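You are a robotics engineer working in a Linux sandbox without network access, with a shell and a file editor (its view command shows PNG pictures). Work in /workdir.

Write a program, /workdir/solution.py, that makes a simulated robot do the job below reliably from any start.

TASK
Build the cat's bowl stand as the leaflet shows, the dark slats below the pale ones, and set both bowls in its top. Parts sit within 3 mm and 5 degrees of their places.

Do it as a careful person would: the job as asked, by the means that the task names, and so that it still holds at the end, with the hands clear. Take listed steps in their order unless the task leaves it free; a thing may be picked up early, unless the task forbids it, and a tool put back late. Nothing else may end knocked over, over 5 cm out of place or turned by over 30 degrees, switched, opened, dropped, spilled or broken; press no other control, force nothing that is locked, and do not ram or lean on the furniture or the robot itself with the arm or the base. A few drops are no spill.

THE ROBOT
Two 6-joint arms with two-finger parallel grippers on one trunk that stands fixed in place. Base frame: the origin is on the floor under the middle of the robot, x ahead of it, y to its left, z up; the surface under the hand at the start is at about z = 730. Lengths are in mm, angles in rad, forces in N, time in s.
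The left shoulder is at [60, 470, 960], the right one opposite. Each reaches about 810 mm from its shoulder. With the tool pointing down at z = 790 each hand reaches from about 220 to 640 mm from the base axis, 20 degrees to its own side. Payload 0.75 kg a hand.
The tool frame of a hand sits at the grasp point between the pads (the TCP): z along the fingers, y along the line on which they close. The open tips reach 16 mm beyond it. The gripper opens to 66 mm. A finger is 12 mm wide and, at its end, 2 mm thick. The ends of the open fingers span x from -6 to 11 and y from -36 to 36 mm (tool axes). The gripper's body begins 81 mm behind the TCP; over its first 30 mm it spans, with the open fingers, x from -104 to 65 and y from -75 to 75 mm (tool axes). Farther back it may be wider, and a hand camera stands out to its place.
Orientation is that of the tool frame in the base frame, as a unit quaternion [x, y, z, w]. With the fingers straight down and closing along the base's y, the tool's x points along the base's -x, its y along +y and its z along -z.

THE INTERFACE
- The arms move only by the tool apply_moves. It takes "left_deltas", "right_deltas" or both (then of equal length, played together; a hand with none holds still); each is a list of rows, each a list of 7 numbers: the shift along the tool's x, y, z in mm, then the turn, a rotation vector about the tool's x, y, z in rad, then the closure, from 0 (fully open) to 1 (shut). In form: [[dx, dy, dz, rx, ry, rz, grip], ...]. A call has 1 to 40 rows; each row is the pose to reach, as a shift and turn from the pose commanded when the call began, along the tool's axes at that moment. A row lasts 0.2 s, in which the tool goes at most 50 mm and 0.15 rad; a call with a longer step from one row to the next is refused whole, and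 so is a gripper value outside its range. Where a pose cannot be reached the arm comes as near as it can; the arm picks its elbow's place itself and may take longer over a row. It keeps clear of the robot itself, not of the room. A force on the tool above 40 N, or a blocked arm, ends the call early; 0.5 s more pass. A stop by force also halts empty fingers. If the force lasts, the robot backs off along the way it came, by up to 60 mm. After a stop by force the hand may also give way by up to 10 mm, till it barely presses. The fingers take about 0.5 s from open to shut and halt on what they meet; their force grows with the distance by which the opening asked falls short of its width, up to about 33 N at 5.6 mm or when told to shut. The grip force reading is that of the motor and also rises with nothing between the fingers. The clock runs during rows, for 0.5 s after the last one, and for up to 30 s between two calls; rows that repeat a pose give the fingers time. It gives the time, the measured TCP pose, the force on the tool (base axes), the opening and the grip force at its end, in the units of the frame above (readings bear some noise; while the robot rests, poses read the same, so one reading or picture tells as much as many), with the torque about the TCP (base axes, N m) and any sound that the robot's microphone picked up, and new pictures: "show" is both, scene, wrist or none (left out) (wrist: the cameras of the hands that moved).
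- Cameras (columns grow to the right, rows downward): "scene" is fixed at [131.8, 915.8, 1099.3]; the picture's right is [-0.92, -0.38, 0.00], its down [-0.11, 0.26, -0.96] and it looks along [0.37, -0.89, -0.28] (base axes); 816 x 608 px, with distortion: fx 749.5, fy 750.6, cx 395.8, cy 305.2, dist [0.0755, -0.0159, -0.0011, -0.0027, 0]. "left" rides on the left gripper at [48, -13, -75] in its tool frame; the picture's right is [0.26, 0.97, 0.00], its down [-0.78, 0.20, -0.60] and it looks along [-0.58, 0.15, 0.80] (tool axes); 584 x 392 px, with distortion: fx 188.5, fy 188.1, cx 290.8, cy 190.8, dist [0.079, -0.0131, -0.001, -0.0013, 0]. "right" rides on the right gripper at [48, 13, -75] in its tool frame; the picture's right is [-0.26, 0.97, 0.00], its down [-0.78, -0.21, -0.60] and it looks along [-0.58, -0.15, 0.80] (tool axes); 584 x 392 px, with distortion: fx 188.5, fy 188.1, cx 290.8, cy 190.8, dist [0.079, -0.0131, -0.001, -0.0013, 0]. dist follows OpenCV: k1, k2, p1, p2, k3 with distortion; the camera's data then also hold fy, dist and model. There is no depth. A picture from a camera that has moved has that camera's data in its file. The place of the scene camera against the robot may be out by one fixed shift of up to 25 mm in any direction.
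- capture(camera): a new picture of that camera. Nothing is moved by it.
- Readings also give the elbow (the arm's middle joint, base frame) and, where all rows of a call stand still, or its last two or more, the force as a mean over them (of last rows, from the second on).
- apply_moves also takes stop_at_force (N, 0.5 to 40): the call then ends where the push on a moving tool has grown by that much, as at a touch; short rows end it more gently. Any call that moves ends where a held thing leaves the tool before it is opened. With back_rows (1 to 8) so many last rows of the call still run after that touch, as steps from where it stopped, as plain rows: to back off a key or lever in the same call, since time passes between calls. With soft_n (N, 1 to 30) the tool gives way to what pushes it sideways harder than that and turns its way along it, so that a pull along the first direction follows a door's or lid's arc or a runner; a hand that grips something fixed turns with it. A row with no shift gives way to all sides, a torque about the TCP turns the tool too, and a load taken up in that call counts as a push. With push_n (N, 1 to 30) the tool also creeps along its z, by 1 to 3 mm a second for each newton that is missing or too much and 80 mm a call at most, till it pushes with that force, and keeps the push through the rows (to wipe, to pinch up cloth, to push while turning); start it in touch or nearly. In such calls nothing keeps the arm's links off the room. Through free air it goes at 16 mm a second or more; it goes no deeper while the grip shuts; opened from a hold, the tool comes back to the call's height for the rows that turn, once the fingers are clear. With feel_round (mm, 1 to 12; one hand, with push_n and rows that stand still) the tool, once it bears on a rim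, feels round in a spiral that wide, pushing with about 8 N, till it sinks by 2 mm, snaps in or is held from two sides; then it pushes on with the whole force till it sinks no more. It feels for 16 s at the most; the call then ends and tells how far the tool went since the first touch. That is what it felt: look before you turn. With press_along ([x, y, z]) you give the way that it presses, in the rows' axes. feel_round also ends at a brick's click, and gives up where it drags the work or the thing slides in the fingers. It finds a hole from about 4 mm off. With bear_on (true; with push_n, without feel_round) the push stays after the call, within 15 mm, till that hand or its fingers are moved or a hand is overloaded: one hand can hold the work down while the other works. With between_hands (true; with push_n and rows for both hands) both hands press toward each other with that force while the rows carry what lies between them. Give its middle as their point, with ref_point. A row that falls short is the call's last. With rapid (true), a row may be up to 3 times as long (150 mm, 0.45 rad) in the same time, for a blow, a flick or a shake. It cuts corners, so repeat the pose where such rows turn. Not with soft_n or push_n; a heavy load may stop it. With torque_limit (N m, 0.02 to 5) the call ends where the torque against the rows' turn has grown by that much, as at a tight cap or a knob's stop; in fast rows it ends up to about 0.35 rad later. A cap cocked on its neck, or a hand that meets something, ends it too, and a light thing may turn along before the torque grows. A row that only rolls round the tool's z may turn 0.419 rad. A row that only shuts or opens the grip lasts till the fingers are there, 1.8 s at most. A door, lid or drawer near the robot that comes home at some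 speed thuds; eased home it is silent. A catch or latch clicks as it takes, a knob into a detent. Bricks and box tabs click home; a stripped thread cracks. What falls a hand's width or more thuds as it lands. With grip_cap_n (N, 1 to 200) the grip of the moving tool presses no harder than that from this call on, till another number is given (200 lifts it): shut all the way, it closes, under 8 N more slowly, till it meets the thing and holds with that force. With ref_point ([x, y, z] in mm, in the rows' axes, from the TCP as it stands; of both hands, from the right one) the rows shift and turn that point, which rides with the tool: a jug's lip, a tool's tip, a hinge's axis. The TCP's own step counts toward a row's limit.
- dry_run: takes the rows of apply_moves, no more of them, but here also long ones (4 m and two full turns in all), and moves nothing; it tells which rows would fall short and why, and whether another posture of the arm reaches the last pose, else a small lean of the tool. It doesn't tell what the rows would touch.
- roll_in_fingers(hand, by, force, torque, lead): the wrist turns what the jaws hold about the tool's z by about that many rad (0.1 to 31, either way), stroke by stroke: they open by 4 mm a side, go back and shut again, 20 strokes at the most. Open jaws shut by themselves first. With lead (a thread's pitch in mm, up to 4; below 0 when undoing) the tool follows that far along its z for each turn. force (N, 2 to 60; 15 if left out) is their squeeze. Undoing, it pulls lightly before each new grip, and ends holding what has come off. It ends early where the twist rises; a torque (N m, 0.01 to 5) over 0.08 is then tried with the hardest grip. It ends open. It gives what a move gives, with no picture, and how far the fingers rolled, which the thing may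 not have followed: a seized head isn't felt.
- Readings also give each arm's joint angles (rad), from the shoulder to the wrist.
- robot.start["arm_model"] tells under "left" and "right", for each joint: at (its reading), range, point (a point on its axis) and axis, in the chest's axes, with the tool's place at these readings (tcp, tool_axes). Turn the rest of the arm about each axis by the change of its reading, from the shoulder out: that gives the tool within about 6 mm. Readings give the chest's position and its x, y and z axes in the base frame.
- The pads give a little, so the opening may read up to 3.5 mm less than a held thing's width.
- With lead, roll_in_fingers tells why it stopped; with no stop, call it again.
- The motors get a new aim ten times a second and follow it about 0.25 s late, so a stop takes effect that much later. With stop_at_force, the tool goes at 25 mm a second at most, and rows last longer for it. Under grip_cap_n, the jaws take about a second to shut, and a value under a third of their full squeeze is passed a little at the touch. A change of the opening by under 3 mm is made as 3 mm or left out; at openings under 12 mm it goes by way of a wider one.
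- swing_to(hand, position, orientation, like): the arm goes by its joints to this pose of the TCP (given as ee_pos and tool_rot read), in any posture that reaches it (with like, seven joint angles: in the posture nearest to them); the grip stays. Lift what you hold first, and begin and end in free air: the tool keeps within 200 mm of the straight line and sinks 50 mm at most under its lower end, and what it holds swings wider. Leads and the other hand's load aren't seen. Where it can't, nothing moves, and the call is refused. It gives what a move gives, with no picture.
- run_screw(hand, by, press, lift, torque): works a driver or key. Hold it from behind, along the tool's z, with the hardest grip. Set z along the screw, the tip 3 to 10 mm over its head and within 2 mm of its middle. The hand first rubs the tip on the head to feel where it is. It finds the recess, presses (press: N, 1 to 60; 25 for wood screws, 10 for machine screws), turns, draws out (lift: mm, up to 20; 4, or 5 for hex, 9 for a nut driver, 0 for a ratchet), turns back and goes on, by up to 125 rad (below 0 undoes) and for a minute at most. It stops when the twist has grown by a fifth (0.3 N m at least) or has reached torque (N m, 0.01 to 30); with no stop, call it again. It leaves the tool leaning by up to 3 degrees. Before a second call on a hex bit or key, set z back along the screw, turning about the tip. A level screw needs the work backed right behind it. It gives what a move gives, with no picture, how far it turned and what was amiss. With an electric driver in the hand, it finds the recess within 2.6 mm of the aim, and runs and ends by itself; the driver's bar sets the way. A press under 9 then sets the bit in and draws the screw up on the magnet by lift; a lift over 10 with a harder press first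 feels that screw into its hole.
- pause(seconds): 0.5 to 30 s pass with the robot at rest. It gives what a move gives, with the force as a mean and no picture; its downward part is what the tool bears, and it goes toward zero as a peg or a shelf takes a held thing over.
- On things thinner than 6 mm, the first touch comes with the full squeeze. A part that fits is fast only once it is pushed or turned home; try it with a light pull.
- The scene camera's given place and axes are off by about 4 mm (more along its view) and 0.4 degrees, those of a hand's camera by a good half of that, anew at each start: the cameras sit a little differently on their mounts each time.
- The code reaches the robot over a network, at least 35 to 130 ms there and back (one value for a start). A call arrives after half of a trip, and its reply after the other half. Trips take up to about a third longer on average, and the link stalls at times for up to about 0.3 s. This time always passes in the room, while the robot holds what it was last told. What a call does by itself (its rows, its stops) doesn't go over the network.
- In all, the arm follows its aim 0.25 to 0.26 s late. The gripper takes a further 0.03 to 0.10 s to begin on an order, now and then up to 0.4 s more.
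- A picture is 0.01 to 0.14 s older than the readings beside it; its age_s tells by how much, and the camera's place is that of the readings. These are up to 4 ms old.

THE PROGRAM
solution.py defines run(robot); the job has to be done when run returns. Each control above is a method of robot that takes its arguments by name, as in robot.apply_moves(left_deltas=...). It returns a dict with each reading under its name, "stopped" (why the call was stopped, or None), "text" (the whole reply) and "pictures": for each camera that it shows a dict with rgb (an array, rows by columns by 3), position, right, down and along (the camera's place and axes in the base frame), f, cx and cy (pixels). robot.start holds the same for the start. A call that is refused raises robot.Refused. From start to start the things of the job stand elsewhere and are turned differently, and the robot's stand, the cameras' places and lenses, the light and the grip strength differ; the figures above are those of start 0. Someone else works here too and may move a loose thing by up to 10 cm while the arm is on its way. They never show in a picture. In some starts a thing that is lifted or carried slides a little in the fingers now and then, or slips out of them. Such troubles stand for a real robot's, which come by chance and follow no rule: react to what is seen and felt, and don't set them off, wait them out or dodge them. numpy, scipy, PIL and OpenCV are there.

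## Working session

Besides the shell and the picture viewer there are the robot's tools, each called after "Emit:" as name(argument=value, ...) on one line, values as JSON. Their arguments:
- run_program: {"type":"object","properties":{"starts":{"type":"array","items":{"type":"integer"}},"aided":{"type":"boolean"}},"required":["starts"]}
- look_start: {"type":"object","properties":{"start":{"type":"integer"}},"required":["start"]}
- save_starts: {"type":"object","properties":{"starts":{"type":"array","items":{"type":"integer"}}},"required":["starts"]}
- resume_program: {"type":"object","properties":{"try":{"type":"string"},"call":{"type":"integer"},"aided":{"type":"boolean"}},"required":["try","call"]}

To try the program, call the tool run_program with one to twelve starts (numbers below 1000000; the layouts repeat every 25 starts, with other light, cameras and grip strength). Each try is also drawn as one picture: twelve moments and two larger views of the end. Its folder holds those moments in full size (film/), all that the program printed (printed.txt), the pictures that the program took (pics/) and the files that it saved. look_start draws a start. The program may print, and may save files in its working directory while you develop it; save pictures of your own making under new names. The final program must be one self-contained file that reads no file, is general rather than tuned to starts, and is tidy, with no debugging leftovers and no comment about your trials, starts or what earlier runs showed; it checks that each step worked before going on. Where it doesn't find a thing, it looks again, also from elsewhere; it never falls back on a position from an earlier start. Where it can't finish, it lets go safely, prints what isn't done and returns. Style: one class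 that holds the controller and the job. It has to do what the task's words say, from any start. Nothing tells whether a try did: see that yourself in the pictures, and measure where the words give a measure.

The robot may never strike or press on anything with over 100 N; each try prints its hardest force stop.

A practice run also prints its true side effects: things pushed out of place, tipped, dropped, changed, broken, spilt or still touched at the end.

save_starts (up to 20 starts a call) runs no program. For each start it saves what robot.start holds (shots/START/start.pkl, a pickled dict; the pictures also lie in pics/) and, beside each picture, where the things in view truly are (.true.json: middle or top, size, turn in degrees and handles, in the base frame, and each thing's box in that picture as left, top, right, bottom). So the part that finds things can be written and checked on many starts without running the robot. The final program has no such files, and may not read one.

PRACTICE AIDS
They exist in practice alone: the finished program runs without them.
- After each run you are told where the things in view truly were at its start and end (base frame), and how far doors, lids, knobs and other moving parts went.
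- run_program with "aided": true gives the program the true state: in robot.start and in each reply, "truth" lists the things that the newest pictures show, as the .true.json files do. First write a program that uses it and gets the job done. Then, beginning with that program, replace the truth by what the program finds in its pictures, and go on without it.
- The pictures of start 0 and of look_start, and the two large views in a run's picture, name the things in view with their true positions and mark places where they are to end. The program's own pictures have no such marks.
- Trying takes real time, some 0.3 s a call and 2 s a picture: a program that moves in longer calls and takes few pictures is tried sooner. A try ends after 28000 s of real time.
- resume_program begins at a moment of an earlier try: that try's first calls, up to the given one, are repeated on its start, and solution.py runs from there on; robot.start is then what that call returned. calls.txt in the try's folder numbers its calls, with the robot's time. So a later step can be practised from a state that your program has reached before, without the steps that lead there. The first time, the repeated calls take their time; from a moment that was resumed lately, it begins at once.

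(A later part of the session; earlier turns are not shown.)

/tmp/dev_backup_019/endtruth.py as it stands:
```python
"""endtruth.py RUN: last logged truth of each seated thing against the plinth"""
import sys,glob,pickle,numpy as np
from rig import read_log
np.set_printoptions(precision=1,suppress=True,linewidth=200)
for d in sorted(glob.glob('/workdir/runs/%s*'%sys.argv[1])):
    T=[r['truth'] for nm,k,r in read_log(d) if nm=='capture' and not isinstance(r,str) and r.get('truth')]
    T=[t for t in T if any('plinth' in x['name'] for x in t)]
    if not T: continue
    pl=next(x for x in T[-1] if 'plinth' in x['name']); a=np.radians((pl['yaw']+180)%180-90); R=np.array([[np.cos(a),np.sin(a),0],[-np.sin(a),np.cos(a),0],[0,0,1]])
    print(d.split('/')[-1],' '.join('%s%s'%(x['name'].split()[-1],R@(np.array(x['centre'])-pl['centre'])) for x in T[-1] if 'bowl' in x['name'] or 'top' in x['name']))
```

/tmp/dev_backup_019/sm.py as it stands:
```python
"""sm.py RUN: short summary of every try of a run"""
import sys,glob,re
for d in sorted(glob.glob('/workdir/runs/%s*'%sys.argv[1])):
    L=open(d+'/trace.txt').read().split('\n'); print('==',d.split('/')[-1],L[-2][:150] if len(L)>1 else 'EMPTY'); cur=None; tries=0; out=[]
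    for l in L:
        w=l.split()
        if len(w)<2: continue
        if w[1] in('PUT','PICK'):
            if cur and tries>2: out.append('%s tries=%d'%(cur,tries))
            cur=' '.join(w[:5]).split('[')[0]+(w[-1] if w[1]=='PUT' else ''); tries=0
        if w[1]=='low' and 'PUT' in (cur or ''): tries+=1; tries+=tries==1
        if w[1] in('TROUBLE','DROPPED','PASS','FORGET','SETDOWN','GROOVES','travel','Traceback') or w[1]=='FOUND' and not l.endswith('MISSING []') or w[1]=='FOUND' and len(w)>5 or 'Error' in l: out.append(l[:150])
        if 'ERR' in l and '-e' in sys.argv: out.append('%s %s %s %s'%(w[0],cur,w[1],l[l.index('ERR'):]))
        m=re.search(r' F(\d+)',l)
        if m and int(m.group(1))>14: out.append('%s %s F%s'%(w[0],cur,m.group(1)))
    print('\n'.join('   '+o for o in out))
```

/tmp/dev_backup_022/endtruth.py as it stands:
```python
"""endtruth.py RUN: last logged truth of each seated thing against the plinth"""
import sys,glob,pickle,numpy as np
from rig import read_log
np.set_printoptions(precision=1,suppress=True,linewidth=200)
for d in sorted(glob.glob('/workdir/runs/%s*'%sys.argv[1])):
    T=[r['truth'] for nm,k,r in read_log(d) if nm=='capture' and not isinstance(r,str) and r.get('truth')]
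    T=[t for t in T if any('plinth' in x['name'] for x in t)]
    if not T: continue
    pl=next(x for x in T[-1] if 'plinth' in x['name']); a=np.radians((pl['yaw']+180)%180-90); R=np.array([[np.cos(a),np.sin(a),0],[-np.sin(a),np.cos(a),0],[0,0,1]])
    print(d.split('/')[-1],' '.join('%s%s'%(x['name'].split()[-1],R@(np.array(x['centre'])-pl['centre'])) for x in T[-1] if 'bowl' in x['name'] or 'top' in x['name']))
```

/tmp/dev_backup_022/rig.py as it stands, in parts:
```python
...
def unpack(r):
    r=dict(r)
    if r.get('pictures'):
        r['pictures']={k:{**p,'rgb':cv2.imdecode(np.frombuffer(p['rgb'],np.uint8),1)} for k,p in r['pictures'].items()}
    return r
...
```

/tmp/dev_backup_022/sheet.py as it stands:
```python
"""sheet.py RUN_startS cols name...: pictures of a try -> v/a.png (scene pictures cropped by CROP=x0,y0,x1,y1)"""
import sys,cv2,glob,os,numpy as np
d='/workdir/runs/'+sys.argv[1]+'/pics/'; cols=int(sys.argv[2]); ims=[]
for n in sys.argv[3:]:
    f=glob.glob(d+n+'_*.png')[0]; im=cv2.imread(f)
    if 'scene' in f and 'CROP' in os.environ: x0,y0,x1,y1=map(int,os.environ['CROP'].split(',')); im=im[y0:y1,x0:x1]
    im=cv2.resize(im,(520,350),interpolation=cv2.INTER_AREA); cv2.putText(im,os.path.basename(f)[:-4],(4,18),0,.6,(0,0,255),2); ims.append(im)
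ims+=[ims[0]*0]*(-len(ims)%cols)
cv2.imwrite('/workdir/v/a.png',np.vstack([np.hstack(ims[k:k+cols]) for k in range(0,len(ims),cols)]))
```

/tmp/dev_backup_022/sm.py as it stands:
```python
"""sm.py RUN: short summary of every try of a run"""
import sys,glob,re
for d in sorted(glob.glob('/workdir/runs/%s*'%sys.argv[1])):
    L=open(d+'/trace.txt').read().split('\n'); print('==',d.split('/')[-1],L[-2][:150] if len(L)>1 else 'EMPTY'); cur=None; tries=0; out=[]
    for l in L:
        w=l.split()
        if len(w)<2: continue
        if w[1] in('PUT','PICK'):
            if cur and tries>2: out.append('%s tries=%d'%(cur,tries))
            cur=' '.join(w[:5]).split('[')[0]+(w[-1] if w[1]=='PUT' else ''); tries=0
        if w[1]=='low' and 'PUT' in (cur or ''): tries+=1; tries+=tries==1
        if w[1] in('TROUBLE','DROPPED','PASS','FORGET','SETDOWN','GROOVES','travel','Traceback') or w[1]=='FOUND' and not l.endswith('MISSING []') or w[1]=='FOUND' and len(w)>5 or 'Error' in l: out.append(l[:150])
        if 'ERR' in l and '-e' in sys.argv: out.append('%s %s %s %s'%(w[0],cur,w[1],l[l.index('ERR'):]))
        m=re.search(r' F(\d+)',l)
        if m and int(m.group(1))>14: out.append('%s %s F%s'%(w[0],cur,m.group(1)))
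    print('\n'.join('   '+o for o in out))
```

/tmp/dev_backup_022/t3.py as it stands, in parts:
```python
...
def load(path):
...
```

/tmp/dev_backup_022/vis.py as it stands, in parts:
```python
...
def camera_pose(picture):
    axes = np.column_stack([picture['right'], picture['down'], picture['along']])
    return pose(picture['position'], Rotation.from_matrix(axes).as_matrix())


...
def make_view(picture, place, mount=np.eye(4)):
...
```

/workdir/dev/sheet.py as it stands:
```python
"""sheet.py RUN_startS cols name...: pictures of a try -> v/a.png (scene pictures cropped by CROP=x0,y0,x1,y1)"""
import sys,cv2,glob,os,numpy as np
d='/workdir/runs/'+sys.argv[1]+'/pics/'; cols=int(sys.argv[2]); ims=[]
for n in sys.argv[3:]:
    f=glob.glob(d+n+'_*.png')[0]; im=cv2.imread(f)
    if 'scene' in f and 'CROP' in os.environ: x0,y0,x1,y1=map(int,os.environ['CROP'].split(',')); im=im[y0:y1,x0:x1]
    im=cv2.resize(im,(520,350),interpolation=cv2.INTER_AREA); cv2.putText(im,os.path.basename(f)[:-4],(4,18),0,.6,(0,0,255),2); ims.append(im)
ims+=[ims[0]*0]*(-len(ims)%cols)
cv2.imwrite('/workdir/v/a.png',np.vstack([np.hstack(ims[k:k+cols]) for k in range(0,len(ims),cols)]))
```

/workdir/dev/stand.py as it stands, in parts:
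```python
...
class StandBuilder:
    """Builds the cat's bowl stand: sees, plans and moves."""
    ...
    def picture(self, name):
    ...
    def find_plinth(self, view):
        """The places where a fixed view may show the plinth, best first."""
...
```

Emit:
run_program(starts=[108,109,110,111,112,113,114,115], aided=true)

```text
start 108: the program ran to its end; ended at 953 s after 591 calls; force stops 1, the hardest at 40 N; side effects: none; picture: runs/022_start108/film.png
truly, at the start (base frame, mm): grooved leg middle [378.0, 210.0, 789.0], turned 111.0 degrees; grooved leg middle [353.0, 22.0, 789.0], turned -21.0 degrees; grooved leg middle [453.0, 128.0, 789.0], turned -91.0 degrees; grooved leg middle [345.0, -68.0, 789.0], turned 83.0 degrees; dark side slat middle [515.0, -138.0, 758.0], turned 0.0 degrees; dark side slat middle [515.0, -206.0, 758.0], turned 0.0 degrees; pale side slat middle [515.0, -172.0, 758.0], turned 0.0 degrees; pale side slat middle [515.0, -240.0, 758.0], turned 0.0 degrees; end panel middle [435.0, 480.0, 774.0], turned 0.0 degrees; end panel middle [575.0, 480.0, 774.0], turned 0.0 degrees; stand top middle [520.0, 360.0, 768.0], turned 0.0 degrees; cat bowl middle [440.0, -323.0, 763.0], turned -90.0 degrees; cat bowl middle [590.0, -323.0, 763.0], turned -90.0 degrees; stand plinth middle [560.0, 62.0, 753.0], turned -90.0 degrees; bowl stand job board middle [595.0, 62.0, 745.0], turned -90.0 degrees; scrap tray middle [612.0, -450.0, 741.0], turned -90.0 degrees
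truly, at the end (base frame, mm): grooved leg middle [500.0, 202.0, 797.0], turned -91.0 degrees; grooved leg middle [499.0, -78.0, 797.0], turned 0.0 degrees; grooved leg middle [621.0, 202.0, 797.0], turned 180.0 degrees; grooved leg middle [619.0, -78.0, 797.0], turned 90.0 degrees; dark side slat middle [499.0, 63.0, 781.0], turned 90.0 degrees; pale side slat middle [500.0, 62.0, 812.0], turned 90.0 degrees; end panel middle [561.0, 202.0, 797.0], turned 0.0 degrees; stand top middle [560.0, 62.0, 837.0], turned 90.0 degrees; cat bowl middle [560.0, 127.0, 828.0], turned -157.0 degrees; cat bowl middle [559.0, -3.0, 828.0], turned -118.0 degrees; scrap tray middle [612.0, -450.0, 741.0], turned -90.0 degrees
The stand is built and both bowls are in it.

start 109: the program ran to its end; ended at 916 s after 529 calls; force stops 0; side effects: none; picture: runs/022_start109/film.png
truly, at the start (base frame, mm): grooved leg middle [421.0, 200.0, 776.0], turned 180.0 degrees; grooved leg middle [308.0, 109.0, 789.0], turned -85.0 degrees; grooved leg middle [309.0, 313.0, 789.0], turned -121.0 degrees; grooved leg middle [295.0, 162.0, 789.0], turned -21.0 degrees; dark side slat middle [465.0, -38.0, 758.0], turned 0.0 degrees; dark side slat middle [465.0, -106.0, 758.0], turned 0.0 degrees; pale side slat middle [465.0, -72.0, 758.0], turned 0.0 degrees; pale side slat middle [465.0, -140.0, 758.0], turned 0.0 degrees; end panel middle [385.0, 580.0, 774.0], turned 0.0 degrees; end panel middle [525.0, 580.0, 774.0], turned 0.0 degrees; stand top middle [470.0, 460.0, 768.0], turned 0.0 degrees; cat bowl middle [406.0, -259.0, 763.0], turned 174.0 degrees; cat bowl middle [540.0, -223.0, 763.0], turned -90.0 degrees; stand plinth middle [510.0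, 162.0, 753.0], turned -90.0 degrees; bowl stand job board middle [545.0, 162.0, 745.0], turned -90.0 degrees; bowl stand leaflet middle [716.0, 162.0, 875.0], turned -90.0 degrees
truly, at the end (base frame, mm): grooved leg middle [570.0, 22.0, 797.0], turned 90.0 degrees; grooved leg middle [450.0, 302.0, 797.0], turned -90.0 degrees; grooved leg middle [450.0, 22.0, 797.0], turned 0.0 degrees; grooved leg middle [570.0, 302.0, 797.0], turned 180.0 degrees; dark side slat middle [450.0, 162.0, 781.0], turned 90.0 degrees; pale side slat middle [450.0, 163.0, 812.0], turned 90.0 degrees; end panel middle [510.0, 22.0, 797.0], turned 180.0 degrees; end panel middle [510.0, 302.0, 797.0], turned 0.0 degrees; stand top middle [510.0, 162.0, 837.0], turned 90.0 degrees; cat bowl middle [511.0, 98.0, 828.0], turned 86.0 degrees; cat bowl middle [510.0, 228.0, 828.0], turned -105.0 degrees; scrap tray middle [562.0, -350.0, 741.0], turned -90.0 degrees; stand plinth middle [510.0, 162.0, 753.0], turned -90.0 degrees; bowl stand job board middle [545.0, 162.0, 745.0], turned -90.0 degrees; clogged filter middle [645.0, -350.0, 747.0], turned -90.0 degrees
The stand is built and both bowls are in it.

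start 110: the program ran to its end; ended at 981 s after 599 calls; force stops 0; side effects: none; picture: runs/022_start110/film.png
truly, at the start (base frame, mm): grooved leg middle [356.0, 247.0, 789.0], turned -112.0 degrees; grooved leg middle [447.0, 244.0, 789.0], turned 104.0 degrees; grooved leg middle [353.0, -97.0, 789.0], turned 128.0 degrees; grooved leg middle [483.0, 200.0, 779.0], turned 21.0 degrees; dark side slat middle [515.0, -138.0, 758.0], turned 0.0 degrees; dark side slat middle [515.0, -206.0, 758.0], turned 0.0 degrees; pale side slat middle [565.0, -174.0, 758.0], turned -177.0 degrees; pale side slat middle [515.0, -240.0, 758.0], turned 0.0 degrees; end panel middle [435.0, 480.0, 774.0], turned 0.0 degrees; end panel middle [575.0, 480.0, 774.0], turned 0.0 degrees; stand top middle [520.0, 360.0, 768.0], turned 0.0 degrees; cat bowl middle [440.0, -323.0, 763.0], turned -90.0 degrees; cat bowl middle [590.0, -323.0, 763.0], turned -90.0 degrees; stand plinth middle [560.0, 62.0, 753.0], turned -90.0 degrees; bowl stand job board middle [595.0, 62.0, 745.0], turned -90.0 degrees
truly, at the end (base frame, mm): grooved leg middle [500.0, 201.0, 797.0], turned -90.0 degrees; grooved leg middle [497.0, -79.0, 797.0], turned 0.0 degrees; grooved leg middle [620.0, 200.0, 797.0], turned 179.0 degrees; grooved leg middle [617.0, -80.0, 797.0], turned 90.0 degrees; dark side slat middle [498.0, 62.0, 781.0], turned 89.0 degrees; pale side slat middle [498.0, 62.0, 812.0], turned 90.0 degrees; end panel middle [559.0, 201.0, 797.0], turned 0.0 degrees; stand top middle [559.0, 61.0, 837.0], turned -90.0 degrees; cat bowl middle [560.0, 127.0, 828.0], turned -165.0 degrees; cat bowl middle [558.0, -5.0, 828.0], turned -106.0 degrees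; scrap tray middle [612.0, -450.0, 741.0], turned -90.0 degrees; clogged filter middle [695.0, -450.0, 747.0], turned -90.0 degrees
The stand is built and both bowls are in it.

start 111: the program ran to its end; ended at 960 s after 589 calls; force stops 0; side effects: none; picture: runs/022_start111/film.png
truly, at the start (base frame, mm): grooved leg middle [466.0, 170.0, 776.0], turned 180.0 degrees; grooved leg middle [349.0, 198.0, 789.0], turned -164.0 degrees; grooved leg middle [365.0, 66.0, 789.0], turned -173.0 degrees; grooved leg middle [399.0, 224.0, 789.0], turned 147.0 degrees; dark side slat middle [515.0, -138.0, 758.0], turned 0.0 degrees; dark side slat middle [515.0, -206.0, 758.0], turned 0.0 degrees; pale side slat middle [515.0, -172.0, 758.0], turned 0.0 degrees; pale side slat middle [515.0, -240.0, 758.0], turned 0.0 degrees; end panel middle [435.0, 480.0, 774.0], turned 0.0 degrees; end panel middle [575.0, 480.0, 774.0], turned 0.0 degrees; stand top middle [520.0, 360.0, 768.0], turned 0.0 degrees; cat bowl middle [423.0, -383.0, 763.0], turned 178.0 degrees; cat bowl middle [590.0, -323.0, 763.0], turned -90.0 degrees; stand plinth middle [560.0, 62.0, 753.0], turned -90.0 degrees; bowl stand job board middle [595.0, 62.0, 745.0], turned -90.0 degrees; bowl stand leaflet middle [766.0, 62.0, 875.0], turned -90.0 degrees
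truly, at the end (base frame, mm): grooved leg middle [622.0, -77.0, 797.0], turned -180.0 degrees; grooved leg middle [502.0, -79.0, 797.0], turned 0.0 degrees; grooved leg middle [620.0, 202.0, 797.0], turned -180.0 degrees; grooved leg middle [500.0, 202.0, 797.0], turned -90.0 degrees; dark side slat middle [501.0, 61.0, 781.0], turned 91.0 degrees; pale side slat middle [501.0, 62.0, 812.0], turned 91.0 degrees; end panel middle [559.0, 202.0, 797.0], turned 0.0 degrees; stand top middle [561.0, 62.0, 837.0], turned 90.0 degrees; cat bowl middle [560.0, 128.0, 828.0], turned 74.0 degrees; cat bowl middle [562.0, -4.0, 828.0], turned -150.0 degrees; scrap tray middle [612.0, -450.0, 741.0], turned -90.0 degrees
The stand is built and both bowls are in it.

start 112: the program ran to its end; ended at 1217 s after 692 calls; force stops 0; side effects: none; picture: runs/022_start112/film.png
truly, at the start (base frame, mm): grooved leg middle [395.0, 217.0, 789.0], turned 95.0 degrees; grooved leg middle [436.0, -96.0, 789.0], turned 59.0 degrees; grooved leg middle [473.0, -8.0, 777.0], turned 0.0 degrees; grooved leg middle [445.0, 223.0, 789.0], turned -103.0 degrees; dark side slat middle [515.0, -138.0, 758.0], turned 0.0 degrees; dark side slat middle [515.0, -206.0, 758.0], turned 0.0 degrees; pale side slat middle [358.0, -25.0, 758.0], turned 86.0 degrees; pale side slat middle [515.0, -240.0, 758.0], turned 0.0 degrees; end panel middle [435.0, 480.0, 774.0], turned 0.0 degrees; end panel middle [575.0, 480.0, 774.0], turned 0.0 degrees; stand top middle [520.0, 360.0, 768.0], turned 0.0 degrees; cat bowl middle [409.0, -346.0, 763.0], turned -22.0 degrees; cat bowl middle [590.0, -323.0, 763.0], turned -90.0 degrees; stand plinth middle [560.0,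 62.0, 753.0], turned -90.0 degrees; bowl stand job board middle [595.0, 62.0, 745.0], turned -90.0 degrees; bowl stand leaflet middle [766.0, 62.0, 875.0], turned -90.0 degrees
truly, at the end (base frame, mm): grooved leg middle [620.0, 202.0, 797.0], turned -180.0 degrees; grooved leg middle [500.0, -78.0, 797.0], turned 0.0 degrees; grooved leg middle [620.0, -78.0, 797.0], turned 90.0 degrees; grooved leg middle [500.0, 202.0, 797.0], turned -90.0 degrees; dark side slat middle [500.0, 62.0, 781.0], turned 90.0 degrees; pale side slat middle [500.0, 62.0, 812.0], turned 90.0 degrees; end panel middle [561.0, 202.0, 797.0], turned 0.0 degrees; stand top middle [560.0, 62.0, 837.0], turned -90.0 degrees; cat bowl middle [561.0, 129.0, 828.0], turned -37.0 degrees; cat bowl middle [560.0, -2.0, 828.0], turned -106.0 degrees; scrap tray middle [612.0, -450.0, 741.0], turned -90.0 degrees; clogged filter middle [695.0, -450.0, 747.0], turned -90.0 degrees
The stand is built and both bowls are in it.

start 113: the program ran to its end; ended at 160 s after 70 calls; force stops 0; side effects: none; picture: runs/022_start113/film.png
truly, at the start (base frame, mm): grooved leg middle [347.0, 174.0, 789.0], turned 16.0 degrees; grooved leg middle [345.0, -83.0, 789.0], turned -58.0 degrees; grooved leg middle [348.0, 101.0, 789.0], turned 0.0 degrees; grooved leg middle [396.0, -244.0, 789.0], turned 42.0 degrees; dark side slat middle [515.0, -138.0, 758.0], turned 0.0 degrees; dark side slat middle [515.0, -206.0, 758.0], turned 0.0 degrees; pale side slat middle [515.0, -172.0, 758.0], turned 0.0 degrees; pale side slat middle [597.0, -240.0, 758.0], turned 179.0 degrees; end panel middle [435.0, 480.0, 774.0], turned 0.0 degrees; end panel middle [575.0,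 480.0, 774.0], turned 0.0 degrees; stand top middle [520.0, 360.0, 768.0], turned 0.0 degrees; cat bowl middle [437.0, -405.0, 760.0], turned 173.0 degrees; cat bowl middle [590.0, -323.0, 763.0], turned -90.0 degrees; stand plinth middle [560.0, 62.0, 753.0], turned -90.0 degrees; bowl stand job board middle [595.0, 62.0, 745.0], turned -90.0 degrees
truly, at the end (base frame, mm): grooved leg middle [347.0, 174.0, 789.0], turned 16.0 degrees; grooved leg middle [345.0, -83.0, 789.0], turned -58.0 degrees; grooved leg middle [348.0, 101.0, 789.0], turned 0.0 degrees; grooved leg middle [396.0, -244.0, 789.0], turned 42.0 degrees; dark side slat middle [515.0, -138.0, 758.0], turned 0.0 degrees; dark side slat middle [515.0, -206.0, 758.0], turned 0.0 degrees; pale side slat middle [515.0, -172.0, 758.0], turned 0.0 degrees; pale side slat middle [597.0, -240.0, 758.0], turned 179.0 degrees; end panel middle [435.0, 480.0, 774.0], turned 0.0 degrees; end panel middle [575.0, 480.0, 774.0], turned 0.0 degrees; stand top middle [520.0, 360.0, 768.0], turned 0.0 degrees; cat bowl middle [437.0, -405.0, 760.0], turned 173.0 degrees; cat bowl middle [590.0, -323.0, 763.0], turned -90.0 degrees; scrap tray middle [612.0, -450.0, 741.0], turned -90.0 degrees; clogged filter middle [695.0, -450.0, 747.0], turned -90.0 degrees
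Stopped because the plinth is not to be seen
Not done: far right leg, far left leg, near right leg, near left leg, far dark slat, near dark slat, far pale slat, near pale slat, right end panel, left end panel, top, right bowl, left bowl

start 114: the program ran to its end; ended at 784 s after 468 calls; force stops 0; side effects: none; picture: runs/022_start114/film.png
truly, at the start (base frame, mm): grooved leg middle [246.0, 81.0, 789.0], turned -145.0 degrees; grooved leg middle [246.0, -51.0, 789.0], turned 68.0 degrees; grooved leg middle [284.0, 334.0, 789.0], turned -7.0 degrees; grooved leg middle [361.0, 117.0, 775.0], turned 180.0 degrees; dark side slat middle [415.0, -38.0, 758.0], turned 0.0 degrees; dark side slat middle [415.0, -106.0, 758.0], turned 0.0 degrees; pale side slat middle [415.0, -72.0, 758.0], turned 0.0 degrees; pale side slat middle [415.0, -140.0, 758.0], turned 0.0 degrees; end panel middle [335.0, 580.0, 774.0], turned 0.0 degrees; end panel middle [475.0, 580.0, 774.0], turned 0.0 degrees; stand top middle [420.0, 460.0, 768.0], turned 0.0 degrees; cat bowl middle [338.0, -304.0, 760.0], turned -146.0 degrees; cat bowl middle [490.0, -223.0, 763.0], turned -90.0 degrees; stand plinth middle [460.0, 162.0, 753.0], turned -90.0 degrees; bowl stand job board middle [495.0, 162.0, 745.0], turned -90.0 degrees; bowl stand leaflet middle [666.0, 162.0, 875.0], turned -90.0 degrees
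truly, at the end (base frame, mm): grooved leg middle [400.0, 22.0, 797.0], turned 0.0 degrees; grooved leg middle [520.0, 302.0, 797.0], turned -180.0 degrees; grooved leg middle [400.0, 302.0, 797.0], turned -90.0 degrees; grooved leg middle [520.0, 22.0, 797.0], turned 90.0 degrees; dark side slat middle [400.0, 162.0, 781.0], turned 90.0 degrees; pale side slat middle [400.0, 162.0, 812.0], turned 90.0 degrees; end panel middle [460.0, 22.0, 797.0], turned 0.0 degrees; stand top middle [460.0, 162.0, 837.0], turned 90.0 degrees; cat bowl middle [459.0, 95.0, 828.0], turned -27.0 degrees; cat bowl middle [460.0, 230.0, 828.0], turned 65.0 degrees; scrap tray middle [512.0, -350.0, 741.0], turned -90.0 degrees; stand plinth middle [460.0, 162.0, 753.0], turned -90.0 degrees; clogged filter middle [595.0, -350.0, 747.0], turned -90.0 degrees; bowl stand job board middle [495.0, 162.0, 745.0], turned -90.0 degrees; baffle nut middle [690.0, -350.0, 833.0], turned -90.0 degrees; trap bowl middle [690.0, -350.0, 828.0], turned -90.0 degrees
The stand is built and both bowls are in it.

start 115: the program ran to its end; ended at 865 s after 543 calls; force stops 0; side effects: none; picture: runs/022_start115/film.png
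truly, at the start (base frame, mm): grooved leg middle [346.0, 57.0, 789.0], turned 14.0 degrees; grooved leg middle [354.0, -14.0, 789.0], turned -17.0 degrees; grooved leg middle [435.0, 234.0, 789.0], turned 70.0 degrees; grooved leg middle [349.0, -212.0, 789.0], turned 39.0 degrees; dark side slat middle [515.0, -138.0, 758.0], turned 0.0 degrees; dark side slat middle [515.0, -206.0, 758.0], turned 0.0 degrees; pale side slat middle [515.0, -172.0, 758.0], turned 0.0 degrees; pale side slat middle [515.0, -240.0, 758.0], turned 0.0 degrees; end panel middle [435.0, 480.0, 774.0], turned 0.0 degrees; end panel middle [575.0, 480.0, 774.0], turned 0.0 degrees; stand top middle [520.0, 360.0, 768.0], turned 0.0 degrees; cat bowl middle [401.0, -396.0, 762.0], turned -96.0 degrees; cat bowl middle [590.0, -323.0, 763.0], turned -90.0 degrees; stand plinth middle [560.0, 62.0, 753.0], turned -90.0 degrees; bowl stand job board middle [595.0, 62.0, 745.0], turned -90.0 degrees
truly, at the end (base frame, mm): grooved leg middle [620.0, 203.0, 797.0], turned -180.0 degrees; grooved leg middle [501.0, -78.0, 797.0], turned 0.0 degrees; grooved leg middle [500.0, 202.0, 797.0], turned -90.0 degrees; grooved leg middle [621.0, -77.0, 797.0], turned 90.0 degrees; dark side slat middle [500.0, 62.0, 781.0], turned 90.0 degrees; pale side slat middle [500.0, 63.0, 812.0], turned 90.0 degrees; end panel middle [561.0, -78.0, 797.0], turned -179.0 degrees; end panel middle [559.0, 203.0, 797.0], turned 0.0 degrees; stand top middle [561.0, 62.0, 837.0], turned -90.0 degrees; cat bowl middle [563.0, -4.0, 828.0], turned 85.0 degrees; cat bowl middle [559.0, 128.0, 828.0], turned -103.0 degrees; scrap tray middle [612.0, -450.0, 741.0], turned -90.0 degrees; clogged filter middle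 [695.0, -450.0, 747.0], turned -90.0 degrees
The stand is built and both bowls are in it.
```

```bash
cd /workdir/dev && export OMP_NUM_THREADS=1 OPENBLAS_NUM_THREADS=1; cat ../runs/022_start113/trace.txt | head; ls ../runs/022_start113/pics | grep png | tr '\n' ' '; python sm.py 022 | cut -c1-200; python endtruth.py 022; python sheet.py 022_start113 3 003 005 008 010 013 015
```

```text
real 104 s cpu 7 undone ['far right leg', 'far left leg', 'near right leg', 'near left leg', 'far dark slat', 'near dark slat', 'far pale slat', 'near pale slat', 'right end panel', 'left end panel', 'top', 'right bowl', 'left bowl']
000_left.png 000_right.png 000_scene.png 003_scene.png 005_left.png 008_left.png 010_left.png 013_left.png 015_left.png 018_left.png 020_left.png 023_left.png 026_left.png 028_left.png 031_scene.png 035_left.png 037_left.png 040_left.png 043_left.png 045_left.png 048_left.png 050_left.png 054_scene.png 058_left.png 060_left.png 063_left.png 065_left.png 067_left.png 070_left.png 072_left.png 076_scene.png 078_left.png 081_left.png 083_left.png 085_left.png == 022_start108 real 984 s cpu 129 undone []
   #156   GROOVES turned
   #313 FORGET bowl [ 455. -312.  781.] 0.23
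   #316 TROUBLE the right hand was stopped: stopped in row 7 (right hand): the force on the tool passed its limit at 40 N (the readings are from after th
   #363 FOUND bowl[415, -287, 781]:0.91 MISSING []
   #373 travel right [511.  45. 883.] MISS [-3.8 -1.5 -13.4|-0.9 1.1 -0.0]
   #512 PUT right bowl h-14/l0 tries=3
== 022_start109 real 925 s cpu 113 undone []
   #74   GROOVES turned
   #84   GROOVES turned
   #402 FORGET bowl [ 548. -216.  781.] 0.10
   #402 TROUBLE the bowl is not where it was
   #443 FOUND bowl[634, -208, 781]:0.87 MISSING []
== 022_start110 real 1008 s cpu 136 undone []
   #122   GROOVES turned
== 022_start111 real 998 s cpu 128 undone []
   #71   GROOVES turned
   #81   GROOVES turned
   #90 PUT far right legh0/l52 tries=3
   #171   GROOVES turned
== 022_start112 real 1174 s cpu 178 undone []
   #61 TROUBLE the left hand was stopped: stopped in row 13 (left hand): the held thing left the tool; the commanded pose is now the measured one
   #62 FORGET leg [466.  18. 971.] 0.85
   #112 FORGET pale slat [354.  -0. 759.] 0.22
   #112 FOUND leg[404, 95, 772]:0.81 pale slat[334, 0, 746]:0.87 MISSING []
   #132   GROOVES turned
   #142   GROOVES turned
   #170   GROOVES turned
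   #323 TROUBLE the right hand was stopped: stopped in row 5 (right hand): the held thing left the tool; the commanded pose is now the measured one
   #324 FORGET dark slat [ 508. -115.  797.] 0.84
   #373 FOUND dark slat[505, -115, 758]:0.87 MISSING []
   #415 PASS pale slat to right [ -0. -80.   1.] h89/l15 cost 10.7
== 022_start113 real 104 s cpu 7 undone ['far right leg', 'far left leg', 'near right leg', 'near left leg', 'far dark slat', 'near dark slat', 'far pale slat', 'near

== 022_start114 real 847 s cpu 99 undone []
   #376 PUT right bowl h-57/l1 tries=3
== 022_start115 real 970 s cpu 131 undone []
   #227 PUT near dark slath89/l25 tries=3
022_start108 top[ 0.  0. 84.] bowl[ 0. 65. 75.] bowl[ -1. -65.  75.] board[35.  0. -8.] leaflet[206.   0. 122.]
022_start109 top[ 0.  0. 84.] bowl[  1. -64.  75.] bowl[ 0. 66. 75.] board[35.  0. -8.] leaflet[206.   0. 122.]
022_start110 top[ 1.  0. 84.] bowl[ 2. 66. 75.] bowl[  0. -66.  75.] board[37.  1. -8.] leaflet[208.   1. 122.]
022_start111 top[ 0.  0. 84.] bowl[ 0.2 66.  75. ] bowl[ -0.2 -66.   75. ] board[34.  -0.6 -8. ] leaflet[205.   -3.6 122. ]
022_start112 top[ 0.  0. 84.] bowl[ 1. 67. 75.] bowl[  0. -64.  75.] board[35.  0. -8.] leaflet[206.   0. 122.]
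022_start113 top[-40. 298.  15.] bowl[-123. -467.    7.] bowl[  30. -385.   10.] board[35.  0. -8.] leaflet[206.   0. 122.]
022_start114 top[ 0.  0. 84.] bowl[ -1. -67.  75.] bowl[ 0. 68. 75.] board[35.  0. -8.] leaflet[206.   0. 122.]
022_start115 top[ 0.  0. 84.] bowl[  2. -66.  75.] bowl[-2. 66. 75.] board[34.  0. -8.] leaflet[205.   0. 122.]
```

View /workdir/runs/022_start113/pics/003_scene.png

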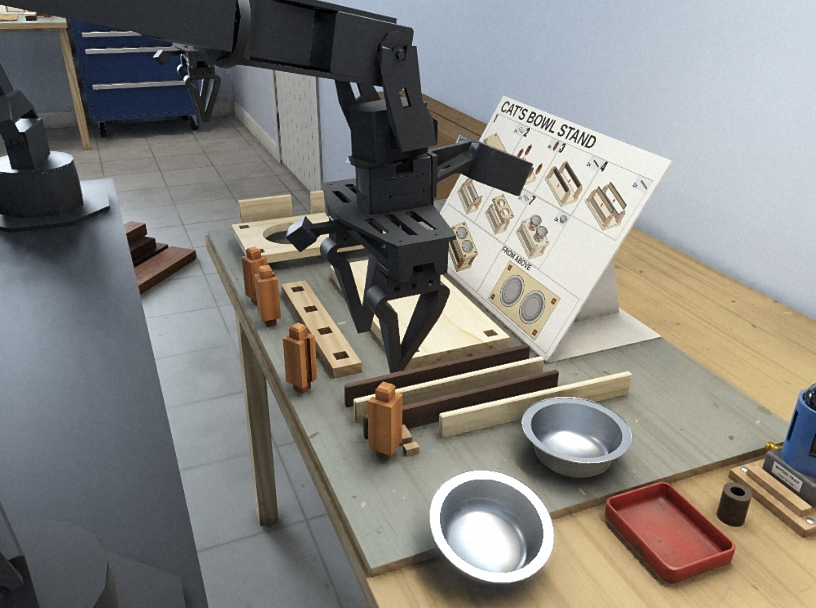

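```bash
cd /workdir/dev && python - <<'EOF'
import json,glob,numpy as np
seen={}
for f in sorted(glob.glob('../runs/*/pics/000_scene.json'))+sorted(glob.glob('../shots/*/pics/*scene.json')):
    s=f.split('/')[2].split('start')[-1]
    p=json.load(open(f)); seen[int(s)]=np.round(p['position']).astype(int).tolist()
P=np.array(list(seen.values())); print(len(P)); 
for side in (1,-1):
    Q=P[P[:,1]*side>0]; print(len(Q),Q.min(0),Q.max(0))
print([(s,p) for s,p in sorted(seen.items(),key=lambda x:-x[1][2])[:14]])
EOF
python sheet.py 022_start113 2 000 005 008 010; ls ../runs/022_start113/pics/000*; cat t9.py | head -12; sed -n 1,44p rig.py
```

```text
73
42 [-153  793 1068] [ 265 1298 1409]
31 [ -269 -1139  1081] [ 230 -595 1443]
[(16, [81, -1139, 1443]), (23, [-122, 1121, 1409]), (107, [-153, 1124, 1354]), (48, [68, 1215, 1342]), (20, [-74, -999, 1331]), (39, [-252, -607, 1325]), (64, [-269, -595, 1323]), (40, [48, -808, 1305]), (9, [-82, 1298, 1304]), (108, [112, 880, 1303]), (41, [14, 1206, 1300]), (46, [78, 844, 1294]), (14, [89, 979, 1292]), (103, [60, 1208, 1292])]
../runs/022_start113/pics/000_left.json
../runs/022_start113/pics/000_left.png
../runs/022_start113/pics/000_right.json
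../runs/022_start113/pics/000_right.png
../runs/022_start113/pics/000_scene.json
../runs/022_start113/pics/000_scene.png
import sys,time; sys.path.insert(0,'/workdir/dev')
from dbg import *
from rig import *
def replay(d,main='survey',cls=StandBuilder,stop=None):
    b=cls(Replay(d,stop))
    try: getattr(b,main)()
    except End as e: print('end',e)
    return b
if __name__=='__main__':
    b=replay('runs/007_start14')
    sheet([draw(v,[b.plinth],1,(0,0,584,290)) for v in b.views[9:]],3)
"""Development wrapper: logs calls and replies (pictures as PNG bytes), and replays them."""
import pickle, copy, cv2, numpy as np
def pack(r):
    r=dict(r)
    if r.get('pictures'):
        r['pictures']={k:{**p,'rgb':cv2.imencode('.png',np.asarray(p['rgb']),[cv2.IMWRITE_PNG_COMPRESSION,1])[1].tobytes()} for k,p in r['pictures'].items()}
    return r
def unpack(r):
    r=dict(r)
    if r.get('pictures'):
        r['pictures']={k:{**p,'rgb':cv2.imdecode(np.frombuffer(p['rgb'],np.uint8),1)} for k,p in r['pictures'].items()}
    return r
class Logged:
    def __init__(s,robot):
        s._r=robot; s.start=robot.start; s.Refused=robot.Refused; s._f=open('calls.pkl','wb'); s.n=0; s.last=robot.start
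        pickle.dump(('start',{},pack(robot.start)),s._f)
    def __getattr__(s,name):
        def call(**k):
            try: r=getattr(s._r,name)(**k)
            except s.Refused as e:
                pickle.dump((name,k,str(e)),s._f); s._f.flush(); raise
            s.n+=1; s.last=r
            pickle.dump((name,k,pack(r)),s._f); s._f.flush(); return r
        return call
def read_log(d):
    L=[]
    with open(d+'/calls.pkl','rb') as f:
        while True:
            try: L.append(pickle.load(f))
            except EOFError: return L
class End(BaseException): pass
class Replay:
    class Refused(Exception): pass
    def __init__(s,d,stop=None):
        s.L=read_log(d); s.start=unpack(s.L[0][2]); s.n=0; s.stop=stop; s.last=s.start
    def __getattr__(s,name):
        def call(**k):
            if s.n+1>=len(s.L) or s.n==s.stop: raise End()
            s.n+=1; nm,kk,r=s.L[s.n]
            if nm!=name or (name=='capture' and kk!=k): raise End(f'diverged at {s.n}: {nm} vs {name}')
            if isinstance(r,str): raise s.Refused(r)
            s.last=r
            return unpack(r)
        return call
```

View /workdir/runs/022_start113/pics/000_scene.png

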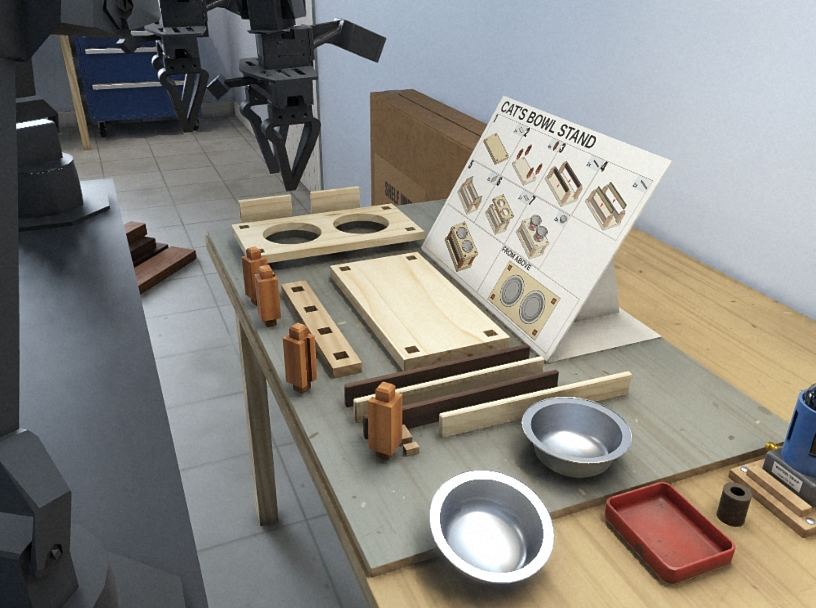

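```bash
cd /workdir/dev && export OMP_NUM_THREADS=1 OPENBLAS_NUM_THREADS=1 && grep -n "^def make_view" -A22 vis.py; grep -n "^def edge_volume" -A32 vis.py; grep -n "^def edge_distances\|^def distances" -A30 vis.py | head -50; cat > t61.py <<'EOF'
"""find_plinth on the start picture, the parked picture and their maximum"""
from t9 import *
import glob,json
def load(f):
    p=json.load(open(f[:-3]+'json')); p['rgb']=cv2.imread(f)[...,::-1]; return p
runs={}
for d in sorted(glob.glob('/workdir/runs/0[12]*_start*')):
    if os.path.exists(d+'/pics/003_scene.png'): runs[int(d.split('start')[-1])]=d
for s in sorted(runs)[int(sys.argv[1])::2]:
    d=runs[s]; a,b=load(d+'/pics/000_scene.png'),load(d+'/pics/003_scene.png'); o=''
    T={5:(510,62),9:(510,162),22:(510,162),14:(460,162)}.get(s%25,(560,62))
    for rgb in (a['rgb'],b['rgb'],np.maximum(a['rgb'],b['rgb'])):
        v=make_view({**a,'rgb':rgb},camera_pose(a)); v.robot=[]; v.arm=None
        P=StandBuilder.find_plinth(None,v); ok=[np.linalg.norm(p[:2,3]-T)<55 and abs(p[0,0])>.99 for p in P]
        o+=' %s'%(ok.index(True) if any(ok) else 'X')
    print('%d:%s;'%(s,o),end=' ',flush=True)
EOF
sed -i 's/^import glob,json/import glob,json,os/' t61.py; (python t61.py 0 > /tmp/a1.txt 2>&1 & python t61.py 1 > /tmp/a2.txt 2>&1; wait); cat /tmp/a1.txt /tmp/a2.txt
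```

```text
202:def make_view(picture, place, mount=np.eye(4)):
203-    rgb = np.asarray(picture['rgb'], np.float32)
204-    f, centre = (picture['f'], picture.get('fy', picture['f'])), (picture['cx'], picture['cy'])
205-    free = np.zeros(rgb.shape[:2], np.float32)
206-    free[3:-3, 3:-3] = 1
207-    return Record(rgb=rgb, f=f, centre=centre, dist=np.asarray(picture.get('dist', np.zeros(5)), float),
208-                  field=1.15 * (centre[0] ** 2 + centre[1] ** 2) / f[0] ** 2, pose=place, mount=mount, free=free,
209-                  robot=[], distances=None)
210-
211-
212-def blocked(eye, points, bodies, margin=0.35):
213-    """Which points are hidden from the eye by the bodies' boxes (shrunk by the margin)."""
214-    hidden = np.zeros(len(points), bool)
215-    for body in bodies:
216-        back = inverse(body.pose)
217-        start = carry(back, eye[None])[0]
218-        way = carry(back, points) - start
219-        way = 1 / np.where(np.abs(way) < 1e-6, 1e-6, way)
220-        rows = np.flatnonzero(~hidden)
221-        for boxes in (body.shape.bounds[None], body.shape.boxes):
222-            low = (boxes[:, None, 0] + margin - start) * way[rows]
223-            high = (boxes[:, None, 1] - margin - start) * way[rows]
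224-            enter, leave = np.minimum(low, high).max(2), np.maximum(low, high).min(2)
488:def edge_volume(views, xs, ys, heights, signed, width):
489-    """For 16 ways across a level edge, how clearly (0 to 255) the views show one at each point of a grid."""
490-    grid = np.stack(np.meshgrid(xs, ys, [0], indexing='ij'), -1).reshape(-1, 3)
491-    near, seen = np.zeros((16, len(heights), len(grid)), np.float32), np.zeros((len(heights), len(grid)), np.float32)
492-    for view in views:
493-        distances = edge_distances(view)
494-        distances = distances if signed else np.minimum(distances, np.roll(distances, 8, 0))
495-        for layer, height in enumerate(heights):
496-            at = pixels(view, grid + height * EZ)
497-            rows = np.flatnonzero(sample(view.free, at) > 0.99)
498-            dx, dy = (pixels(view, grid[rows] + height * EZ + way) - at[rows] for way in (EX, EY))
499-            u, v = np.round(at[rows]).astype(int).T
500-            sharp = np.minimum(np.sqrt(np.abs(dx[:, 0] * dy[:, 1] - dx[:, 1] * dy[:, 0])), 1)
501-            for k in range(16):
502-                way = np.cos(k * np.pi / 8) * dx + np.sin(k * np.pi / 8) * dy
503-                bins = np.round(np.arctan2(way[:, 0], -way[:, 1]) * 8 / np.pi).astype(int) % 16
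504-                near[k, layer, rows] += sharp / (1 + (distances[bins, v, u] / (4 * width)) ** 2)
505-            seen[layer, rows] += sharp
506-    near *= 255 / (seen + 0.2)
507-    return near.astype(np.uint16).reshape(16, len(heights), len(xs), len(ys))
508-
509-
510-def upper_outline(shape, attitude, most=48):
511-    """Points round the face that looks up, and for each of them the way (0 to 15) across its edge."""
512-    edges = carry(attitude, shape.edges)
513-    up = edges[:, 2:, 2].max(1)
514-    a, b, first, second = np.swapaxes(edges[up > up.max() - 0.01], 0, 1)
515-    along = (b - a) * np.sign(np.sum(np.cross(b - a, EZ) * (first + second), 1, keepdims=True))
516-    ways = np.round(np.arctan2(along[:, 1], along[:, 0]) * 8 / np.pi).astype(int) % 16
517-    rows = np.unique(np.linspace(0, 2 * len(a) - 1, most).astype(int))
518-    return (a[rows // 2] + (b - a)[rows // 2] * (0.25 + 0.5 * (rows % 2))[:, None]), ways[rows // 2]
519-
520-
405:def edge_distances(view):
406-    """For 16 ways from bright to dark, each pixel's distance to the nearest such edge."""
407-    if view.distances is None:
408-        smooth = np.sqrt(cv2.GaussianBlur(view.rgb, (0, 0), 0.8) + 10) * 16
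409-        dx, dy = (cv2.Sobel(smooth, cv2.CV_32F, *order) for order in ((1, 0), (0, 1)))
410-        edge = (cv2.Canny(dx.astype(np.int16), dy.astype(np.int16), 30, 55, L2gradient=True) > 0) & (view.free > 0)
411-        way = np.arctan2(-dy.sum(2), -dx.sum(2)) * 8 / np.pi
412-        clear = [~(edge & (np.abs((way - k + 8) % 16 - 8) < 1)) for k in range(16)]
413-        far = np.array([cv2.distanceTransform(mask.astype(np.uint8), cv2.DIST_L2, 3) for mask in clear])
414-        view.distances = (4 * np.minimum(far, 63.75)).astype(np.uint8)
415-    return view.distances
416-
417-
418-def match(view, local, points, outward, signed, width):
419-    """How near points lie to the picture's edges, for many poses (local: body in camera).
420-
421-    outward is a step from each point along its edge, with the face on its left in the
422-    picture. Returns a closeness from 0 to 1 and whether the point is in the picture.
423-    """
424-    distances = edge_distances(view)
425-    local = local.astype(np.float32)
426-    at = project(view, carry(local, points.astype(np.float32)))
427-    way = project(view, carry(local, (points + outward).astype(np.float32))) - at
428-    bins = np.round(np.arctan2(-way[..., 0], way[..., 1]) * 8 / np.pi).astype(int) % 16
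429-    u = np.clip(at[..., 0] + 0.5, 0, view.free.shape[1] - 1).astype(int)
430-    v = np.clip(at[..., 1] + 0.5, 0, view.free.shape[0] - 1).astype(int)
431-    distance = np.minimum(distances[bins, v, u], np.where(signed, 255, distances[bins ^ 8, v, u]))
432-    seen = view.free[v, u] > 0
433-    return seen / (1 + (distance / np.float32(4 * width)) ** 2), seen
434-
435-
34: 0 0 0; 36: 0 1 0; 38: 0 0 0; 40: 0 0 0; 42: 0 0 0; 44: 0 1 0; 46: 0 0 0; 48: 0 0 0; 50: 0 0 0; 52: 0 1 0; 54: 0 0 0; 56: 0 0 0; 60: 0 0 0; 67: 0 0 0; 76: 0 0 0; 87: 0 0 0; 100: 0 0 0; 102: 0 0 0; 104: 0 0 0; 106: 0 0 0; 108: 0 0 0; 110: 0 0 0; 112: 0 0 0; 114: 0 0 0; 35: 0 0 0; 37: 0 0 0; 39: 0 0 0; 41: 0 0 0; 43: 0 0 0; 45: 0 0 0; 47: 0 0 0; 49: 0 0 0; 51: 0 0 0; 53: 0 0 0; 55: 0 0 0; 58: 0 0 0; 64: 0 0 0; 68: 0 0 0; 81: 0 0 0; 94: 0 0 0; 101: 0 0 0; 103: 0 0 0; 105: 0 0 0; 107: 0 0 0; 109: 0 0 0; 111: 0 0 0; 113: 0 X 0; 115: 0 0 0; 
```

```bash
cd /workdir/dev && export OMP_NUM_THREADS=1 OPENBLAS_NUM_THREADS=1 && cat > t62.py <<'EOF'
"""find_plinth on the hands' start pictures"""
from t9 import *
import glob,json,os
def load(f):
    p=json.load(open(f[:-3]+'json')); p['rgb']=cv2.imread(f)[...,::-1]; return p
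runs={}
for d in sorted(glob.glob('/workdir/runs/0[12]*_start*')):
    if os.path.exists(d+'/calls.pkl'): runs[int(d.split('start')[-1])]=d
for s in sorted(runs)[int(sys.argv[1])::2]:
    d=runs[s]; o=''
    with open(d+'/calls.pkl','rb') as f: st=unpack(pickle.load(f)[2])
    b=StandBuilder(Record(start=st,capture=lambda camera:st))
    T={5:(510,62),9:(510,162),22:(510,162),14:(460,162)}.get(s%25,(560,62))
    for name in ('left','right'):
        P=b.find_plinth(b.picture(name)); ok=[np.linalg.norm(p[:2,3]-T)<60 and abs(p[0,0])>.99 for p in P]
        o+=' %s(%d)'%(ok.index(True),np.linalg.norm(P[ok.index(True)][:2,3]-T)) if any(ok) else ' X'
    print('%d:%s;'%(s,o),end=' ',flush=True)
EOF
(python t62.py 0 > /tmp/a1.txt 2>&1 & python t62.py 1 > /tmp/a2.txt 2>&1; wait); cat /tmp/a1.txt /tmp/a2.txt; python - <<'EOF'
import cv2,numpy as np
cv2.imwrite('/workdir/v/a.png',np.hstack([cv2.imread('/workdir/runs/022_start113/pics/000_%s.png'%n) for n in ('left','right')]))
EOF
```

```text
7: 0(10) X; 35: 0(11) X; 37: X 0(17); 39: 0(2) 0(17); 41: 0(21) X; 43: 0(2) X; 45: 0(11) X; 47: 0(19) X; 49: 0(2) X; 51: 0(12) X; 53: 0(6) X; 55: 0(20) 0(17); 58: 0(30) X; 64: 0(5) 0(23); 68: 0(2) X; 81: 0(13) X; 94: 0(13) X; 108: 0(24) X; 110: 3(7) X; 112: 3(14) X; 114: 0(2) 0(9); 34: 0(9) 1(15); 36: 2(3) 0(13); 38: 0(24) X; 40: 0(8) X; 42: 0(14) X; 44: 0(10) X; 46: 0(9) X; 48: 0(14) X; 50: 0(7) X; 52: 0(2) X; 54: 0(7) X; 56: 0(13) X; 60: X X; 67: 0(12) X; 76: 0(19) X; 87: 0(14) X; 106: 0(10) X; 109: 0(9) X; 111: 0(10) 0(12); 113: 0(25) 0(18); 115: 0(8) X; 
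```

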